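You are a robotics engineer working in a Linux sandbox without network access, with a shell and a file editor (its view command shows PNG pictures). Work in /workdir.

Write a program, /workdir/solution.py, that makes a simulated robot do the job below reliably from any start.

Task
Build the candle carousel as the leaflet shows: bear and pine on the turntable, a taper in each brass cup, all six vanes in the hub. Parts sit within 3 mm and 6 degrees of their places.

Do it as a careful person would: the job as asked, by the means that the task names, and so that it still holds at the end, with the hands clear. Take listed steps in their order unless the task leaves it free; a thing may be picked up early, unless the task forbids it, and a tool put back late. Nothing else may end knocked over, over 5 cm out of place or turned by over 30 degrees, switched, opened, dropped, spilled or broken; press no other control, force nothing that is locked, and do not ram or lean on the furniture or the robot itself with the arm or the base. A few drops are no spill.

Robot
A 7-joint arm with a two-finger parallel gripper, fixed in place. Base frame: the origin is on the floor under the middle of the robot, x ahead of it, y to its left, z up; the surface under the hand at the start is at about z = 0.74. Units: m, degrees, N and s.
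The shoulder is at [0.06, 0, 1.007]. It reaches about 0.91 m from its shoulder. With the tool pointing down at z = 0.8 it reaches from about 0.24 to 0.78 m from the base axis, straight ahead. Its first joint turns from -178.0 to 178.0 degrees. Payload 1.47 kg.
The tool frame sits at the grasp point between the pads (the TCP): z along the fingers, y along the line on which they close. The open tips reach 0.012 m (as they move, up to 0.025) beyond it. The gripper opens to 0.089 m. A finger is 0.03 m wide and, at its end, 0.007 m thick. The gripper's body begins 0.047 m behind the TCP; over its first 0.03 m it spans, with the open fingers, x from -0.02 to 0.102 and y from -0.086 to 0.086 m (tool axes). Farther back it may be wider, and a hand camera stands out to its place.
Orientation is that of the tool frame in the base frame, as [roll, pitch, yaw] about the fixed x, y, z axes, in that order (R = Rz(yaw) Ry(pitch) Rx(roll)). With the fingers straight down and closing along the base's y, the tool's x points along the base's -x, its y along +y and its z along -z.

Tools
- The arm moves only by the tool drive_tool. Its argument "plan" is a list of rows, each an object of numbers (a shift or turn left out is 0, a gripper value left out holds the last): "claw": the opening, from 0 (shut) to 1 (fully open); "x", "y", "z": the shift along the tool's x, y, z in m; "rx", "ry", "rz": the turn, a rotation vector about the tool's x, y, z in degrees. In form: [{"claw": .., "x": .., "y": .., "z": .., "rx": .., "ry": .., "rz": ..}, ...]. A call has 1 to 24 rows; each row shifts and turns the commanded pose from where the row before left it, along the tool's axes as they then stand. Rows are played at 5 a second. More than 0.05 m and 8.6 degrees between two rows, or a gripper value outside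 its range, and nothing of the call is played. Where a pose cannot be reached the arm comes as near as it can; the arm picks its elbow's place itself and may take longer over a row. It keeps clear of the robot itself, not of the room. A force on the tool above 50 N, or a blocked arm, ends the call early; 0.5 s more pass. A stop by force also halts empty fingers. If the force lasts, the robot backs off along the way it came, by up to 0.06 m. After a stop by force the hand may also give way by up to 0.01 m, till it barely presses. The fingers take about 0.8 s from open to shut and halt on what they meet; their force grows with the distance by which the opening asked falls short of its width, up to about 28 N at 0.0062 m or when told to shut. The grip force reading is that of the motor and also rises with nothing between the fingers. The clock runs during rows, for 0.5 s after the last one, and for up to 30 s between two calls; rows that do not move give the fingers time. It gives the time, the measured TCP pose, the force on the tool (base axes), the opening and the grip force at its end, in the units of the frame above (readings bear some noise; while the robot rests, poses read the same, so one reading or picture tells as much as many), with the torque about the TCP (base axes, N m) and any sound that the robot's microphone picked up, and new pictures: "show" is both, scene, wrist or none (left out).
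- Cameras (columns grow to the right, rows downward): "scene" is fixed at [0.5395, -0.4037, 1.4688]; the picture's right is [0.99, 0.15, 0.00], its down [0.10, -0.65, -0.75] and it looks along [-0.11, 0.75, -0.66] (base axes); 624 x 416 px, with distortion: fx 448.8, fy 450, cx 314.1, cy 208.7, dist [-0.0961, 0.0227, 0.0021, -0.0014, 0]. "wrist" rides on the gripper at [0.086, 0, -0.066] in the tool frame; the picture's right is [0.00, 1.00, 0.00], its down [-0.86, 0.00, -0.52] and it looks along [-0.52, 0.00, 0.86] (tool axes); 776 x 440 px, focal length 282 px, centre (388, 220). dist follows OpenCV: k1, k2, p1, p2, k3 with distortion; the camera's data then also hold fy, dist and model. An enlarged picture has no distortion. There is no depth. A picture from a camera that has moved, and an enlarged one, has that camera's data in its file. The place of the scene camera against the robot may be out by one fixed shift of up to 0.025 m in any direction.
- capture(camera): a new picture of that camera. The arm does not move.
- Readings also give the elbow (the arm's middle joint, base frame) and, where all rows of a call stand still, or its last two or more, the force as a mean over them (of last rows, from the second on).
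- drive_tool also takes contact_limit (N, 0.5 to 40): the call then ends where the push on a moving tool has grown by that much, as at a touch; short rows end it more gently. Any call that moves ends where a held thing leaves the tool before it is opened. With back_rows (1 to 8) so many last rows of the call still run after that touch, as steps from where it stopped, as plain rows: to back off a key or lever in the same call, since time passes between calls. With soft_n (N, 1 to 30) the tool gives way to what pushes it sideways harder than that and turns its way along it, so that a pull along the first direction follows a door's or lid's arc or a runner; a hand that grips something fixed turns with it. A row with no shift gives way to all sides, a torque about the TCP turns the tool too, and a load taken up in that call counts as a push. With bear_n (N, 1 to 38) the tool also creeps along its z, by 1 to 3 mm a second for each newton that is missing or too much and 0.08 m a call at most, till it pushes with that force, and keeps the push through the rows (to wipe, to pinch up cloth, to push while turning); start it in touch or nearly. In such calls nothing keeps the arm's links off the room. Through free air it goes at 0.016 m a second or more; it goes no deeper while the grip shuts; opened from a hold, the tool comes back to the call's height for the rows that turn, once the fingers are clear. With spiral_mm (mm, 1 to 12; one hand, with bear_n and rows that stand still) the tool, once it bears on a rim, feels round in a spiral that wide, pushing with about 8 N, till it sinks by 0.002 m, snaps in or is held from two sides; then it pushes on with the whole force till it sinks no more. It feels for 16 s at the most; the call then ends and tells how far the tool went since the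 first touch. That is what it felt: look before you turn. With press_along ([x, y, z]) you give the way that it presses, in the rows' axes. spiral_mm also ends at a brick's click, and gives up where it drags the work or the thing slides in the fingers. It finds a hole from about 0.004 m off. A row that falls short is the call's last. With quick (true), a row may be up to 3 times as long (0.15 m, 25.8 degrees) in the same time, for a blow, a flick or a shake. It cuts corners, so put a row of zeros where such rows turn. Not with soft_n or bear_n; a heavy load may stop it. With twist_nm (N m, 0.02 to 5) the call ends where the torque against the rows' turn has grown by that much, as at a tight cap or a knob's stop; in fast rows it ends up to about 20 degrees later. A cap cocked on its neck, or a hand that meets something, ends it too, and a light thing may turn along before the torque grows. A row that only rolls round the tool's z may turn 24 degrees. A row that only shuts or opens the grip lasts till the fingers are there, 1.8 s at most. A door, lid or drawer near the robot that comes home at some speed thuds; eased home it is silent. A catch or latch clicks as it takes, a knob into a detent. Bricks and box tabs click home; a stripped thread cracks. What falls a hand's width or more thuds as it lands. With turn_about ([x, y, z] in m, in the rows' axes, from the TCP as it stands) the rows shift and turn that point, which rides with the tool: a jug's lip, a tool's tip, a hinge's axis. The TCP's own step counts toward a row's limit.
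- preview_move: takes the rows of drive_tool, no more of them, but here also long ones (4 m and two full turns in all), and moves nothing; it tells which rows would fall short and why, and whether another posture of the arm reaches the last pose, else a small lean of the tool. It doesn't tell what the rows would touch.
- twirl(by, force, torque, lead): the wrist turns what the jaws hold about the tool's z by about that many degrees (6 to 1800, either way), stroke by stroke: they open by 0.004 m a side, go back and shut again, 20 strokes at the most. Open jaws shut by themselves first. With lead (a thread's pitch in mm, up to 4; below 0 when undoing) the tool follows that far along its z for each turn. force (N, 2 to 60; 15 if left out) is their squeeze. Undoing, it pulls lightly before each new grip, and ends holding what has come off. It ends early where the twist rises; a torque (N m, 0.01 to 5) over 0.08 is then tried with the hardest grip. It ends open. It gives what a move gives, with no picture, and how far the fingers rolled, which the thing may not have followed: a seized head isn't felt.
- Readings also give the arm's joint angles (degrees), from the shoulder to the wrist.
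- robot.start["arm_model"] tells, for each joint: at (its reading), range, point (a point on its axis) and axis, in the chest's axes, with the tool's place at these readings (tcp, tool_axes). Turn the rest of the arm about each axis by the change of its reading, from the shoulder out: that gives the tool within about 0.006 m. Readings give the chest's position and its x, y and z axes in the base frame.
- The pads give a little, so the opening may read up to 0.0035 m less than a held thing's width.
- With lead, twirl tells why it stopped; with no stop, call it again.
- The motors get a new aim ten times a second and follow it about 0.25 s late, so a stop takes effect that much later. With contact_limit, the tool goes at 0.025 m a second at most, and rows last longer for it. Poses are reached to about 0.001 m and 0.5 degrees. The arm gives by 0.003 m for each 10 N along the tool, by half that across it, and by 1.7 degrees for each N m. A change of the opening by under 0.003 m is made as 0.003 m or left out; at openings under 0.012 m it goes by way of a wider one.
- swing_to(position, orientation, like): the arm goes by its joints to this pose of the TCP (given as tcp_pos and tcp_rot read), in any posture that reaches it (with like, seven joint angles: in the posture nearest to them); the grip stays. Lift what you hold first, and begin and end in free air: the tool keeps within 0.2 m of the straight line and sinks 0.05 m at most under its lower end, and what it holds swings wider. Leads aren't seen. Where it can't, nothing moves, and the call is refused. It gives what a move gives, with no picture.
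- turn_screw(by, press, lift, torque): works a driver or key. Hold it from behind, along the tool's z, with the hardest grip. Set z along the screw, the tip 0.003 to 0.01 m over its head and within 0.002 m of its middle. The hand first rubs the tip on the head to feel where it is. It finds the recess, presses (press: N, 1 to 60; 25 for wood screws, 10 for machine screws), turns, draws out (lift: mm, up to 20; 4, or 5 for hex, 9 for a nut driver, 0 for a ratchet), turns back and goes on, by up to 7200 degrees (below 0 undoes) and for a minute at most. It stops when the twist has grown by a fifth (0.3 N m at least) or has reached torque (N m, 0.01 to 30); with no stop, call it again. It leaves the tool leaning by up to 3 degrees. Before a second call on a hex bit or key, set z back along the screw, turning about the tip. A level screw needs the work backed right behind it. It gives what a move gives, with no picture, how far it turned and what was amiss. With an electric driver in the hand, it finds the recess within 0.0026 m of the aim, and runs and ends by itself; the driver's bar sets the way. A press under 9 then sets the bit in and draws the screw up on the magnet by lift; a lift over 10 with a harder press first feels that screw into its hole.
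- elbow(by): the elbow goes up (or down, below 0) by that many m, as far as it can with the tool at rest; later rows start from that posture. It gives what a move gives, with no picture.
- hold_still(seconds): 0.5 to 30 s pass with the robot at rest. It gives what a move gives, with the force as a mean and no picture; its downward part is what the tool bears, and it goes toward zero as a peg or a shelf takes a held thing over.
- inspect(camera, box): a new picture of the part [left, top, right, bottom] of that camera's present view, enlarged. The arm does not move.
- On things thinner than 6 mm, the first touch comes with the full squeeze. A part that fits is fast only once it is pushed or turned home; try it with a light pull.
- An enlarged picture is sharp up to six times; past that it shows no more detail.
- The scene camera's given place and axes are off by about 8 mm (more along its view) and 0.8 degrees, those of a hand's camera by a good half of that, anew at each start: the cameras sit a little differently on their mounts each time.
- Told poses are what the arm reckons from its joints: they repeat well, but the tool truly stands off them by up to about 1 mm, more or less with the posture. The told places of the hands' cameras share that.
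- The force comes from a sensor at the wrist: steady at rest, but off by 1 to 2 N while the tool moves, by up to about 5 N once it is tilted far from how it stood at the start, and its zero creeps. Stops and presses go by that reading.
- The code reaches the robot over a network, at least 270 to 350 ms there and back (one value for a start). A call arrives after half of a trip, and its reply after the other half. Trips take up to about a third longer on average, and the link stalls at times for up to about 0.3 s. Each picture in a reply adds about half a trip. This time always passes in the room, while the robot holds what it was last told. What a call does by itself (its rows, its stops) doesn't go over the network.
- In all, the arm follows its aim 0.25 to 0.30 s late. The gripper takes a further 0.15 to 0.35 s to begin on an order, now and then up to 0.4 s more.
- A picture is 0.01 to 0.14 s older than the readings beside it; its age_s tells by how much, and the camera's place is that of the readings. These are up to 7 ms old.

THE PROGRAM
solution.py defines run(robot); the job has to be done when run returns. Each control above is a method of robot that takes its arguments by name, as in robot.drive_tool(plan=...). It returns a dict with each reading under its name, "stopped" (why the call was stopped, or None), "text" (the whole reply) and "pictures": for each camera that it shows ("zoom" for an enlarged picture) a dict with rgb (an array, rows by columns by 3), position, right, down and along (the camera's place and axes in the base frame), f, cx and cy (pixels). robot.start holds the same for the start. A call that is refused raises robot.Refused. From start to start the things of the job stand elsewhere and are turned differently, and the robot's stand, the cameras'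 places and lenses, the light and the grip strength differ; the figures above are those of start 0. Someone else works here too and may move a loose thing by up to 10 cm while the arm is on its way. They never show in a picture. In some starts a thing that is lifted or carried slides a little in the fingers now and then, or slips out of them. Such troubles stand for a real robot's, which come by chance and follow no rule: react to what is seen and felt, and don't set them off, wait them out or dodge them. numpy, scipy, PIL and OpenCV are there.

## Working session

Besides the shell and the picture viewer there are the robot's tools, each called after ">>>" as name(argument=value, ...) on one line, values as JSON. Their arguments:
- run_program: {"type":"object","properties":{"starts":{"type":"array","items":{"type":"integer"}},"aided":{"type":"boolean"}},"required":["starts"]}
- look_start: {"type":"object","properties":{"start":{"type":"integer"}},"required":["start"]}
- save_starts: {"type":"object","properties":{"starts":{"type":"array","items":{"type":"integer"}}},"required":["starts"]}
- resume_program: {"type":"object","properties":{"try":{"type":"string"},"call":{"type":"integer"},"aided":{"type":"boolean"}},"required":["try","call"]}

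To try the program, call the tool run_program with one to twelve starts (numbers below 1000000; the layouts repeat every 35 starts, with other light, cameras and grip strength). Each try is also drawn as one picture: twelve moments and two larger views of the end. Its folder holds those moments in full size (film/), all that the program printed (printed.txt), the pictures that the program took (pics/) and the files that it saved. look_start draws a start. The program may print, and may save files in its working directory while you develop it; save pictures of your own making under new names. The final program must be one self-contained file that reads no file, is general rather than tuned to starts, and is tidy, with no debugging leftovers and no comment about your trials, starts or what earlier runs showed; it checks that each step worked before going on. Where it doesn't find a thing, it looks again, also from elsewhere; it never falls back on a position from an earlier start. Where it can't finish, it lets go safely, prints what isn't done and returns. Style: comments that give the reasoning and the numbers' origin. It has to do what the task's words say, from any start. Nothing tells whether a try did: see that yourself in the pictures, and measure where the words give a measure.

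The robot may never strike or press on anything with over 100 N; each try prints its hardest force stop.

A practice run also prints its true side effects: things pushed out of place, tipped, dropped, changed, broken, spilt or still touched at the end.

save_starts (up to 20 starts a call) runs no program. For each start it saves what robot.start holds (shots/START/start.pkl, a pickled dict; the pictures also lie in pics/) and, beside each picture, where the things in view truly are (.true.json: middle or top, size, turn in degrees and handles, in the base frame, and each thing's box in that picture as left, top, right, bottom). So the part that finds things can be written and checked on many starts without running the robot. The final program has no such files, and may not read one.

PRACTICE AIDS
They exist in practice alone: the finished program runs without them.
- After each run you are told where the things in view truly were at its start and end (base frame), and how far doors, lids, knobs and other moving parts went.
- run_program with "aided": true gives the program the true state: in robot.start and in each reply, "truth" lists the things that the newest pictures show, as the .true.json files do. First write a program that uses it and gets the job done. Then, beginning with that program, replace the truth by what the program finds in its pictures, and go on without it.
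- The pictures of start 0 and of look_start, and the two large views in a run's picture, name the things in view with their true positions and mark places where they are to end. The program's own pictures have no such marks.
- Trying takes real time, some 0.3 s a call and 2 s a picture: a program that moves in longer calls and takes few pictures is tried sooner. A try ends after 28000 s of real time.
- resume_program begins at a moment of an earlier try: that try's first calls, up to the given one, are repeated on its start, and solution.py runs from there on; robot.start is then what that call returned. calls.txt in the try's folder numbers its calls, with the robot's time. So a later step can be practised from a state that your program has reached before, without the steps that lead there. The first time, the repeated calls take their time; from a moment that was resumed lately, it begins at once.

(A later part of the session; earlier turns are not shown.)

```bash
cd /workdir && wc -l src/*.py dev/*.py && cat src/00_head.py src/10_geometry.py src/20_shape.py
```

```text
    27 src/00_head.py
    67 src/10_geometry.py
   171 src/20_shape.py
   137 src/30_kit.py
   197 src/40_arm.py
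   504 src/50_vision.py
   226 src/60_scene.py
   328 src/70_planning.py
  1657 dev/_all.py
    38 dev/c1.py
    18 dev/e1.py
    25 dev/e2.py
    40 dev/e3.py
    25 dev/e4.py
    36 dev/e5.py
    22 dev/g1.py
    18 dev/g2.py
   143 dev/geo.py
    93 dev/kin0.py
    26 dev/lay.py
    23 dev/lib.py
    18 dev/mont.py
    13 dev/show.py
    23 dev/spy.py
    11 dev/t1.py
    28 dev/t2.py
    19 dev/t3.py
    21 dev/t4.py
    14 dev/t5.py
    53 dev/xlib.py
  4021 total
"""Build the candle carousel in the order of its leaflet.

Turntable on the pin, bear and pine in its rings, tapers in the cups, hub on the
spigot, three alternate vanes, then the other three.

Everything is found with the hand camera: a survey from above gives rough places,
and models of the parts are then fitted to the edges in enlarged pictures. Each
part is looked at just before it is taken, again in the fingers together with the
seat it goes into, and once more after it is let go.
"""
import collections
import functools
import itertools

import cv2
import numpy as np
from scipy import ndimage
from scipy.spatial import ConvexHull, cKDTree
from scipy.spatial.transform import Rotation


class Setback(Exception):
    """A step went wrong in a way that a fresh look and another attempt may mend."""


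class Slipped(Setback):
    """The held part has left the fingers."""


# ---------------------------------------------------------------------------
# Rigid motions (4 x 4 matrices, metres; angles in degrees unless told)
# ---------------------------------------------------------------------------

MM = 0.001
UP = np.array([0.0, 0.0, 1.0])


def pose(R=np.eye(3), p=(0, 0, 0)):
    T = np.eye(4)
    T[:3, :3], T[:3, 3] = R, p
    return T


def shift(x=0.0, y=0.0, z=0.0):
    return pose(p=(x, y, z))


def turn(vector):
    """Rotation matrix of a rotation vector in radians."""
    return cv2.Rodrigues(np.array(vector, float))[0]


def turn_vector(R):
    return Rotation.from_matrix(R).as_rotvec()


def rot(axis, degrees):
    return pose(turn(np.eye(3)["xyz".index(axis)] * np.radians(degrees)))


def inv(T):
    return pose(T[:3, :3].T, -T[:3, :3].T @ T[:3, 3])


def apply(T, points):
    return np.asarray(points) @ T[:3, :3].T + T[:3, 3]


def unit(v):
    return v / np.maximum(np.linalg.norm(v, axis=-1, keepdims=True), 1e-12)


def nudge(T, step):
    """T shifted by step[:3] and turned about its own origin by step[3:] (outer axes)."""
    return pose(turn(step[3:]) @ T[:3, :3], T[:3, 3] + step[:3])


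def heading(T):
    return np.degrees(np.arctan2(T[1, 0], T[0, 0]))


def lean(T):
    """Angle between the frame's z and the vertical."""
    return np.degrees(np.arccos(np.clip(T[2, 2], -1, 1)))


def gap(A, B):
    """Distance and angle between two poses."""
    return (np.linalg.norm(A[:3, 3] - B[:3, 3]),
            np.degrees(np.linalg.norm(turn_vector(A[:3, :3].T @ B[:3, :3]))))


def wrap(degrees, period=360.0):
    return (degrees + period / 2) % period - period / 2


# ---------------------------------------------------------------------------
# Shapes: edges to fit, convex solids to hide and to bump, all given in mm
# ---------------------------------------------------------------------------

COLOURS = ("table", "wood", "red", "amber", "green", "black", "white", "steel")


def circle(radius, count, centre=(0, 0)):
    a = np.arange(count) * 2 * np.pi / count
    return np.c_[np.cos(a), np.sin(a)] * radius + centre


def rectangle(x0, x1, y0, y1):
    return np.array([(x0, y0), (x1, y0), (x1, y1), (x0, y1)], float)


def level(points, z):
    return np.c_[points, np.full(len(points), z)]


def convex_pieces(outline):
    """Cut an anticlockwise outline into triangles (ear clipping), unless it is convex."""
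    def left(a, b, c):
        return (b - a)[..., 0] * (c - a)[..., 1] - (b - a)[..., 1] * (c - a)[..., 0]

    if (left(np.roll(outline, 1, 0), outline, np.roll(outline, -1, 0)) >= 0).all():
        return [outline]
    rest, pieces = list(outline), []
    while len(rest) > 3:
        for i in range(len(rest)):
            a, b, c = rest[i - 1], rest[i], rest[(i + 1) % len(rest)]
            p = np.array(rest)
            within = (left(a, b, p) > 1e-9) & (left(b, c, p) > 1e-9) & (left(c, a, p) > 1e-9)
            if left(a, b, c) > 1e-9 and not within.any():
                pieces.append(np.array([a, b, c]))
                del rest[i]
                break
        else:
            break
    return pieces + [np.array(rest)]


def skin(hull, spacing):
    """Points on a convex hull, one for each cube of that size; corners come first."""
    points = [hull.points[hull.vertices]]
    for corners in hull.points[hull.simplices]:
        count = int(np.ptp(corners, axis=0).max() / spacing * 1.5) + 1
        i, j = np.triu_indices(count + 1)
        points.append(np.c_[i, j - i, count - j] / count @ corners)
    points = np.vstack(points)
    cubes = np.floor(points / spacing + 0.51).astype(int) @ (1, 2 ** 12, 2 ** 24)
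    return points[np.unique(cubes, return_index=True)[1]]


class Shape:
    """A part as the camera sees it.

    An edge is a row of: both ends, the normals of its two faces, the widths of
    these faces, whether it only shows as an outline (the side of something
    round) and its colour.
    """

    def __init__(self, colour):
        self.colour = colour
        self.rows, self.hulls, self.hull_colours = [], [], []

    def add_edges(self, a, b, n1, n2, w1, w2, soft=False, colour=None, frame=np.eye(4)):
        one = np.ones((len(a), 1))
        R = frame[:3, :3].T
        self.rows.append(np.hstack([
            apply(frame, a * MM), apply(frame, b * MM), one * n1 @ R, one * n2 @ R,
            one * np.reshape(w1, (-1, 1)) * MM, one * np.reshape(w2, (-1, 1)) * MM,
            one * soft, one * COLOURS.index(colour or self.colour)]))

    def add_solid(self, points, colour=None, frame=np.eye(4)):
        self.hulls.append(apply(frame, np.array(points, float) * MM))
        self.hull_colours.append(COLOURS.index(colour or self.colour))
        return self

    def prism(self, outline, z0, z1, colour=None, frame=np.eye(4)):
        """An anticlockwise outline drawn out from z0 to z1."""
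        a = np.array(outline, float)
        b = np.roll(a, -1, 0)
        length = np.linalg.norm(b - a, axis=1)
        side = level(unit(b - a)[:, ::-1] * (1, -1), 0)
        across = np.ptp(a, axis=0).min()
        for z, face in ((z0, -UP), (z1, UP)):
            self.add_edges(level(a, z), level(b, z), side, face, z1 - z0, across,
                           colour=colour, frame=frame)
        self.add_edges(level(a, z0), level(a, z1), side, np.roll(side, 1, 0), length,
                       np.roll(length, 1), colour=colour, frame=frame)
        for piece in convex_pieces(a):
            self.add_solid(np.r_[level(piece, z0), level(piece, z1)], colour, frame)
        return self

    def lathe(self, profile, centre=(0, 0), colour=None, count=48):
        """A turned piece; the profile lists (radius, height) from the bottom up."""
        p = np.array([(0, profile[0][1]), *profile, (0, profile[-1][1])], float)
        length = np.linalg.norm(np.diff(p, axis=0), axis=1)
        slope = unit(np.diff(p, axis=0))
        out = unit(circle(1, count) + np.roll(circle(1, count), -1, 0))
        normals = [level(out * dz, -dr) for dr, dz in slope]
        rings = [level(circle(r, count, centre), z) for r, z in p]
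        for i in range(1, len(p) - 1):
            self.add_edges(rings[i], np.roll(rings[i], -1, 0), normals[i - 1], normals[i],
                           length[i - 1], length[i], colour=colour)
            if p[i + 1, 1] > p[i, 1]:
                self.add_edges(rings[i], rings[i + 1], normals[i], np.roll(normals[i], 1, 0),
                               length[i], length[i], True, colour)
                self.add_solid(np.r_[rings[i][::3], rings[i + 1][::3]], colour)
        return self

    def hole(self, outline, z, face=UP, colour=None):
        """The mouth of a hole in a level face."""
        a = level(outline, z)
        self.add_edges(a, np.roll(a, -1, 0), face, face, 10, 10, colour=colour)
        return self

    def done(self, spacing=2.5):
        """Work out the solids' planes, and a cloud of surface points `spacing` mm apart."""
        self.edges = np.vstack(self.rows) if self.rows else np.zeros((0, 16))
        hulls = [ConvexHull(points) for points in self.hulls]
        planes = [np.unique(hull.equations.round(6), axis=0) for hull in hulls]
        self.planes = np.vstack(planes)
        self.first_plane = np.cumsum([0] + [len(p) for p in planes[:-1]])
        self.corners = np.vstack(self.hulls)
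        self.centre = (self.corners.min(0) + self.corners.max(0)) / 2
        self.radius = np.linalg.norm(self.corners - self.centre, axis=1).max()
        if spacing:
            skins = [skin(hull, spacing * MM) for hull in hulls]
            middles, counts = [s.mean(0) for s in skins], [len(s) for s in skins]
            self.mass_centre = np.average([(s.min(0) + s.max(0)) / 2 for s in skins], axis=0,
                                          weights=[hull.volume for hull in hulls])
            self.cloud = np.vstack(skins)
            self.core = 0.6 * self.cloud + 0.4 * np.repeat(middles, counts, axis=0)
            self.cloud_colours = np.repeat(self.hull_colours, counts)
        return self

    def resting(self, down):
        """The stable pose on a level surface in which `down` points most nearly down."""
        hull = ConvexHull(self.corners)
        normals, heights = hull.equations[:, :3], -hull.equations @ np.r_[self.mass_centre, 1]
        # A face is stable where the foot of the centre of mass lies within the hull.
        feet = self.mass_centre + normals * heights[:, None]
        stable = (feet @ normals.T + hull.equations[:, 3]).max(1) < 0.01 * MM
        face = np.argmax(np.where(stable, normals @ down, -9))
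        axis = unit(np.cross(normals[face], -UP) + (1e-9, 0, 0))
        R = turn(axis * np.arccos(np.clip(-normals[face, 2], -1, 1)))
        return pose(R, (0, 0, -hull.equations[face, 3]))

    def hides(self, points, eye):
        """Which points (own frame) lie behind or within this shape, seen from the eye."""
        reach = np.linalg.norm(eye - points, axis=1)
        ray = (eye - points) / reach[:, None]
        hidden = np.zeros(len(points), bool)
        near = np.linalg.norm(np.cross(self.centre - points, ray), axis=1) < self.radius
        # The solids are shrunk by 0.1 mm, so that an edge is not hidden by its own faces.
        height = points[near] @ self.planes[:, :3].T + self.planes[:, 3] + 0.1 * MM
        rate = ray[near] @ self.planes[:, :3].T
        t = -height / np.where(np.abs(rate) < 1e-9, 1e-9, rate)
        enter = np.maximum.reduceat(np.where(rate < -1e-9, t, 0), self.first_plane, axis=1)
        leave = np.minimum.reduceat(np.where(rate >= -1e-9, t, 9), self.first_plane, axis=1)
        hidden[near] = (np.maximum(enter, 0) < np.minimum(leave, reach[near, None])).any(1)
        return hidden

    def clearance(self, points):
        """A lower bound of each point's distance (own frame); below 0 within."""
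        height = points @ self.planes[:, :3].T + self.planes[:, 3]
        return np.maximum.reduceat(height, self.first_plane, axis=1).min(1)
```

```bash
cd /workdir && cat src/30_kit.py src/40_arm.py
```

```text
# ---------------------------------------------------------------------------
# The kit: sizes in mm, measured on the parts; z is up as they are built in
# ---------------------------------------------------------------------------

TABLE = 0.74                # the work surface, as given with the robot
UPRIGHT = rot("x", 90)      # stands an outline up in the x-z plane
CUPS = [rot("z", 90 + 120 * k) @ shift(94.2 * MM, 0, 23 * MM) for k in range(3)]
RINGS = [rot("z", 180 * k) @ shift(39 * MM, 0, 6 * MM) @ rot("z", -90) for k in range(2)]
SOCKETS = [rot("z", 60 * k) @ shift(19.1 * MM, 0, 18 * MM) for k in range(6)]
WASHER = shift(z=28 * MM)   # where the turntable sits on the base
COLLAR = shift(z=135 * MM)  # where the hub sits on the turntable
BORES = [shift(55 * MM * k, 0, 6 * MM) for k in (-1, 0, 1)]
SLOTS = [shift(-12.8 * MM, 65 * MM * k, 24.7 * MM) @ rot("y", 5) for k in (-1, 0, 1)]


def base_shape():
    shape = Shape("red").lathe([(115, 0), (115, 16), (110, 22)], count=96)
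    shape.lathe([(11, 22), (11, 28)], colour="amber")
    shape.lathe([(3, 28), (3, 77), (1.5, 79)], colour="steel")
    for cup in CUPS:
        centre = cup[:2, 3] / MM
        shape.lathe([(16, 22), (16, 23), (13, 23), (13, 40)], centre, "amber")
        shape.hole(circle(11.1, 24, centre), 40, colour="amber")
    return shape.done(4)


def turntable_shape():
    shape = Shape("wood").lathe([(60, 0), (60, 6), (9, 6), (9, 124), (13, 131.3), (13, 135),
                                 (5, 135), (5, 149), (3, 151)])
    for ring in RINGS:
        centre = ring[:2, 3] / MM
        shape.lathe([(17.1, 6), (17.1, 11.7)], centre).hole(circle(15.3, 24, centre), 11.7)
    return shape.done()


def pine_shape():
    half = [(4, 10), (4, 18.5), (19, 18.5), (8, 34.5), (15, 34.5), (5, 50.5), (10, 50.5)]
    outline = half + [(0, 68)] + [(-x, z) for x, z in reversed(half)]
    shape = Shape("wood").lathe([(14, 0), (14, 10)])
    return shape.prism(outline, -3.9, 3.9, "green", UPRIGHT).done()


def bear_shape():
    outline = [(-18.5, 10), (-13.4, 10), (-10.4, 22.2), (-7, 10), (-1.3, 10), (-5.5, 22.6),
               (2.8, 23.2), (2.8, 10), (7.4, 10), (8.9, 22.2), (12, 10), (18.3, 10),
               (15.5, 14.2), (14.6, 25.2), (19.4, 27.6), (25.7, 27.4), (26.5, 29.6),
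               (23.1, 34.7), (18.9, 37.8), (17.2, 40.5), (14.7, 40), (9.1, 44), (3.6, 41.7),
               (-5, 43.3), (-13.1, 42.3), (-17.1, 36.9), (-19.1, 27.9)]
    shape = Shape("wood").lathe([(14, 0), (14, 10)])
    return shape.prism(outline, -4, 4, "black", UPRIGHT).done()


def taper_shape():
    shape = Shape("amber").lathe([(9, 0), (9, 76), (3, 85)])
    return shape.lathe([(0.8, 85), (0.8, 91)], colour="white").done()


def hub_shape():
    shape = Shape("red").lathe([(28.2, 0), (28.2, 18)]).hole(circle(5.5, 24), 18)
    for socket in SOCKETS:
        mouth = level(rectangle(-4.25, 4.25, -4.25, 4.25), 0) * MM
        shape.hole(apply(socket, mouth)[:, :2] / MM, 18)
    return shape.hole(circle(5.5, 24), 0, -UP).done()


def vane_shape():
    """The origin is where the peg leaves the shank; x runs out to the blade."""
    shape = Shape("wood").prism(rectangle(-4, 4, -3.9, 3.9), -11.5, 0)
    shape.add_solid(np.r_[level(rectangle(-4, 4, -3.9, 3.9), -11.5),
                          level(rectangle(-2.5, 2.5, -2.4, 2.4), -13)])
    shape.prism(rectangle(-4, 42, -3.9, 3.9), 0, 12)
    blade = [(36, -9), (92, -23), (104, -13), (107, 0), (104, 13), (92, 23), (36, 9)]
    return shape.prism(blade, -1.4, 1.4, frame=shift(z=6 * MM) @ rot("x", 30)).done()


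def block_shape():
    shape = Shape("wood").prism(rectangle(-85, 85, -25, 25), 0, 22)
    for bore in BORES:
        shape.hole(circle(10.2, 24, bore[:2, 3] / MM), 22)
    return shape.done(3)


def holder_shape():
    shape = Shape("wood").prism(rectangle(-32.5, 32.5, -90, 90), 0, 8)
    shape.prism(rectangle(-24.6, -2.4, -90, 90), 8, 24)
    for slot in SLOTS:
        shape.hole(rectangle(-4.25, 4.25, -4.25, 4.25) + slot[:2, 3] / MM, 24)
    return shape.done(3)


def leaflet_shape():
    """A card that leans back; its foot lies behind it, out of the arm's way."""
    card = [(-97, 0), (-94.5, 0), (47, 265), (45, 266)]
    return Shape("white").prism(card, -210, 210, frame=rot("z", 90) @ UPRIGHT).done(8)


def spins(step, period):
    return [rot("z", angle) for angle in range(0, period, step)]


class Kind:
    """A sort of thing.

    period: the turn about z after which it looks the same (0 if it is round).
    doubts: moves that change its looks so little that a fit has to try each of them.
    downs:  the sides that it may rest on, the usual one first; None is standing upright.
    entry:  how far (mm) it sinks from first touching its seat to sitting in it.
    nose:   the point (mm) that meets the seat first.
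    """

    def __init__(self, name, count, shape, period, doubts=(np.eye(4),), downs=(None,), entry=0,
                 nose=(0, 0, 0)):
        self.name, self.count, self.shape = name, count, shape
        self.period, self.doubts = period, doubts
        self.rests = [np.eye(4) if down is None else shape.resting(down) for down in downs]
        self.entry, self.nose = entry * MM, np.array(nose) * MM


# A vane may lie propped on something, rolled and pitched about the middle of its blade.
PROPPED = [shift(0.07, 0, 0.006) @ rot("y", pitch) @ rot("x", roll) @ shift(-0.07, 0, -0.006)
           for pitch in (0, 14, -14, -28) for roll in (0, 25, -25)]
BASE = Kind("base", 1, base_shape(), 120, spins(15, 120))
TURNTABLE = Kind("turntable", 1, turntable_shape(), 180, spins(15, 180), [None, (1, 0, 0.3)], 51)
BEAR = Kind("bear", 1, bear_shape(), 360, spins(180, 360), [None, (0, 1, 0), (0, -1, 0)], 5.7)
PINE = Kind("pine", 1, pine_shape(), 180, downs=[None, (0, 1, 0)], entry=5.7)
TAPER = Kind("taper", 3, taper_shape(), 0, downs=[None, (1, 0, 0)], entry=17)
HUB = Kind("hub", 1, hub_shape(), 60, spins(15, 60), [None, (0, 0, 1), (1, 0, 0)], 16)
VANE = Kind("vane", 6, vane_shape(), 360, PROPPED, [(0, 0, -1), (0, 1, 0), (0, -0.5, 0.87)], 13,
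            nose=(0, 0, -13))
BLOCK = Kind("candle block", 1, block_shape(), 180)
HOLDER = Kind("vane holder", 2, holder_shape(), 360,
              [spin @ shift(y=y * MM) for spin in spins(180, 360) for y in (0, -14, 14)])
LEAFLET = Kind("leaflet", 1, leaflet_shape(), 360)
# In the order of the search: what is easy to tell comes first, and then explains the rest.
KINDS = (BASE, LEAFLET, TURNTABLE, HUB, TAPER, HOLDER, BLOCK, BEAR, PINE, VANE)


# ---------------------------------------------------------------------------
# The hand and the arm
# ---------------------------------------------------------------------------

FULL_OPENING = 0.089
# The hand camera in the tool frame, as given with the robot (it looks 31 degrees inward).
MOUNT = shift(0.0865, 0, -0.0663) @ rot("y", -31.1) @ rot("z", 90)


def fingertip(opening):
    """How far the tips stand beyond the TCP: 12 mm when open, swinging on 55 mm links."""
    return 0.012 + np.sqrt(0.055 ** 2 - (opening / 2 - 0.009) ** 2) - 0.042


def hand_boxes(opening):
    """Boxes (low corner, high corner) round the half of the hand with y >= 0."""
    y, z = opening / 2 / MM, fingertip(opening) / MM
    return MM * np.array([
        [(-15, y, z - 40), (15, y + 7, z)],                     # pad
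        [(-9, y, z - 52), (9, y + 13, z - 8)],                  # plate behind it
        [(-14, y, z - 52), (14, y + 20, z - 35)],               # its hinge
        [(-16, 0, -47), (16, y + 32, z - 46)],                  # links, widening upward
        [(-16, 0, -105), (16, min(y + 53, 87), z - 54)],
        [(-28, 0, -152), (28, 52, -47)],                        # housing
        [(-50, 0, -125), (0, 20, -83)],                         # connector
        [(75, 0, -94), (114, 14, -55)],                         # camera
        [(0, 0, -160), (100, 20, -85)],                         # its bracket
        [(-46, 0, -290), (46, 46, -150)]])                      # wrist


def box_clearance(boxes, points):
    """Distance from the boxes, mirrored in y, to each point (tool frame); below 0 within."""
    folded = np.c_[points[:, 0], np.abs(points[:, 1]), points[:, 2]][:, None]
    low = np.where(boxes[:, 0] == 0, -1, boxes[:, 0]) * (0, 1, 0) + boxes[:, 0] * (1, 0, 1)
    outside = np.maximum(low - folded, folded - boxes[:, 1])
    return (np.sqrt((np.maximum(outside, 0) ** 2).sum(2)) + np.minimum(outside.max(2), 0)).min(1)


def box_corners(boxes):
    """Eight corners of each box and of its mirror image."""
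    pick = np.array(list(itertools.product((0, 1), repeat=3)))
    corners = boxes[:, pick, np.arange(3)]
    return np.r_[corners, corners * (1, -1, 1)]


def pointing_down(yaw, tilt=0.0):
    """Tool axes with x towards `yaw` and the fingers tilted from straight down towards it."""
    return rot("z", yaw) @ rot("x", 180) @ rot("y", tilt)


class Kinematics:
    """The arm's chain from robot.start, for many postures at once (radians)."""

    def __init__(self, start):
        model, chest = start["arm_model"], np.array(start["chest position"])
        self.zero, self.limits = np.radians(model["at"]), np.radians(model["range"])
        self.points, self.axes = model["point"] + chest, unit(np.array(model["axis"]))
        self.tool = pose(Rotation.from_matrix(np.transpose(model["tool_axes"])).as_matrix(),
                         model["tcp"] + chest)
        self.shoulder = self.points[1]
        # Narrower than the joints allow: leaning back, the elbow meets the stand's mast; the arm
        # is straight with joint 4 near 22 and folded at 170; a forearm rolled far is near a flip.
        self.limits[1, 0] = np.radians(-27)
        self.limits[2:5] = np.radians([(-55, 55), (27, 168), (-88, 88)])

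    def forward(self, q):
        """Tool poses, and a point on and the direction of each joint's axis."""
        R, t = np.tile(np.eye(3), (len(q), 1, 1)), np.zeros((len(q), 3))
        points, axes = np.zeros((2, len(q), 7, 3))
        for j in range(7):
            points[:, j], axes[:, j] = R @ self.points[j] + t, R @ self.axes[j]
            R = R @ Rotation.from_rotvec(np.outer(q[:, j] - self.zero[j], self.axes[j])).as_matrix()
            t = points[:, j] - R @ self.points[j]
        T = np.tile(np.eye(4), (len(q), 1, 1))
        T[:, :3, :3], T[:, :3, 3] = R, t
        return T @ self.tool, points, axes

    def inverse(self, poses, seed=None):
        """Elbow-up postures for the poses, and the room (degrees) left to the nearest limit."""
        poses = np.reshape(poses, (-1, 4, 4))
        if seed is None:
            wrist = poses[:, :3, 3] - 0.25 * poses[:, :3, 2] - self.shoulder
            q = np.tile(np.radians([0, 25, 0, 85, 0, 60, 0]), (len(poses), 1))
            q[:, 0] = np.arctan2(wrist[:, 1], wrist[:, 0])
            left = np.swapaxes(self.forward(q)[0], 1, 2)[:, :3, :3] @ poses[:, :3, :3]
            q[:, 6] = np.arctan2(left[:, 1, 0] - left[:, 0, 1], left[:, 0, 0] + left[:, 1, 1])
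        else:
            q = np.array(seed, float) * np.ones((len(poses), 1))
        # A faint pull keeps the elbow upright (joint 3) and the forearm unrolled (joint 5).
        pull = np.array([0, 0, 2e-4, 0, 2e-5, 0, 0])
        for step in range(24):
            T, points, axes = self.forward(q)
            miss = np.c_[poses[:, :3, 3] - T[:, :3, 3],
                         0.2 * turn_vector(poses[:, :3, :3] @ np.swapaxes(T[:, :3, :3], 1, 2))]
            J = np.concatenate([np.cross(axes, T[:, None, :3, 3] - points), 0.2 * axes], 2)
            weight = pull * (step < 18)
            change = np.linalg.solve(J @ np.swapaxes(J, 1, 2) + np.diag(weight + 1e-4),
                                     J @ miss[..., None] - (weight * q)[..., None])[..., 0]
            q += change / np.maximum(1, np.abs(change).max(1) / 0.4)[:, None]
            q[:, 3] = np.maximum(q[:, 3], np.radians(23))
        if seed is None:
            q[:, 6] = wrap(q[:, 6], 2 * np.pi)
        room = np.degrees(np.minimum(q - self.limits[:, 0], self.limits[:, 1] - q))
        return q, np.where(np.linalg.norm(miss, axis=1) < MM, room.min(1), -99)

    def link_spheres(self, q):
        """Centres of 60 mm spheres that cover the forearm and the wrist."""
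        points = self.forward(q)[1]
        share = np.linspace(0, 1, 7)[:, None]
        forearm = points[:, None, 3] * (1 - share) + points[:, None, 5] * share
        return np.concatenate([forearm, points[:, None, 5:7].mean(2)], 1)


def between(A, B, step=0.04):
    """Poses along the straight line from A (left out) to B, within a row's limits."""
    distance, angle = gap(A, B)
    count = int(max(1, np.ceil(distance / step), np.ceil(angle / 8)))
    change = np.r_[B[:3, 3] - A[:3, 3], turn_vector(B[:3, :3] @ A[:3, :3].T)]
    return [nudge(A, change * (k + 1) / count) for k in range(count)]


class Arm:
    """Moves the tool. Rows count from the commanded pose, so that is tracked as `aim`."""

    def __init__(self, robot):
        self.robot, self.chain = robot, Kinematics(robot.start)
        self.holding = False
        self.note(robot.start)
        self.aim = self.pose

    def note(self, reply):
        self.pose = pose(Rotation.from_euler("xyz", reply["tcp_rot"], degrees=True).as_matrix(),
                         reply["tcp_pos"])
        self.joints, self.opening = np.radians(reply["joint angles"]), reply["width"]
        return reply["stopped"]

    def follow(self, poses, **options):
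        """Play the poses as rows. Tells whether a touch ended them early."""
        poses = [T for A, B in zip([self.aim, *poses], poses) for T in between(A, B, 0.045)]
        for first in range(0, len(poses), 24):
            batch, rows = poses[first:first + 24], []
            for A, B in zip([self.aim, *batch], batch):
                step = inv(A) @ B
                values = np.r_[step[:3, 3], np.degrees(turn_vector(step[:3, :3]))]
                rows.append(dict(zip(("x", "y", "z", "rx", "ry", "rz"), values.tolist())))
            stopped = self.note(self.robot.drive_tool(plan=rows, **options))
            if stopped:
                # The aim stays on the rows' line, as far along it as the tool got.
                line = [T for A, B in zip([self.aim, *batch], batch) for T in between(A, B, MM / 4)]
                batch = [min(line, key=lambda T: np.dot(gap(T, self.pose), (1, 0.002)))]
            if self.arrive(batch[-1], stopped, "contact_limit" in options):
                return True
        return False

    def arrive(self, aim, stopped, feeling=False):
        """Take stock after a move. Beyond the joints' dead band (1 mm, 0.5 degrees) the
        reading is trusted over the tracked aim, whose small errors add up on long ways."""
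        distance, angle = gap(aim, self.pose)
        self.aim = pose((self.pose if angle > 0.8 else aim)[:3, :3],
                        (self.pose if distance > 1.5 * MM else aim)[:3, 3])
        if self.holding and ("left" in str(stopped) or self.opening < 3 * MM):
            self.holding = False
            raise Slipped("the part left the fingers")
        if (stopped and not feeling) or distance > 12 * MM or angle > 4:
            raise Setback(f"the arm fell short: {stopped or 'out of reach'}")
        return bool(stopped)

    def move(self, goal, step=0.04, **options):
        return self.follow(between(self.aim, goal, step) + [goal], **options)

    def settle(self, goal, within=0.45 * MM):
        """Come closer to the goal than the joints' dead band allows in one move."""
        self.move(goal)
        for _ in range(3):
            distance, angle = gap(goal, self.pose)
            if distance < within and angle < 0.6:
                break
            self.move(goal @ inv(self.pose) @ self.aim)

    def swing(self, goal, joints):
        """Go by the joints, which also undoes the elbow's drift; by rows if that is refused."""
        angles = Rotation.from_matrix(goal[:3, :3]).as_euler("xyz", degrees=True)
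        try:
            reply = self.robot.swing_to(position=goal[:3, 3].tolist(), orientation=angles.tolist(),
                                        like=np.degrees(joints).tolist())
        except self.robot.Refused:
            way = self.chain.forward(np.linspace(self.joints, joints, 12)[1:-1])[0]
            self.follow([*way, goal])
        else:
            self.arrive(goal, self.note(reply))

    def grip(self, opening):
        """Open or shut the fingers; the second row gives them time to come to rest."""
        claw = float(np.clip(opening / FULL_OPENING, 0, 1))
        self.note(self.robot.drive_tool(plan=[{"claw": claw}, {"claw": claw}]))
```

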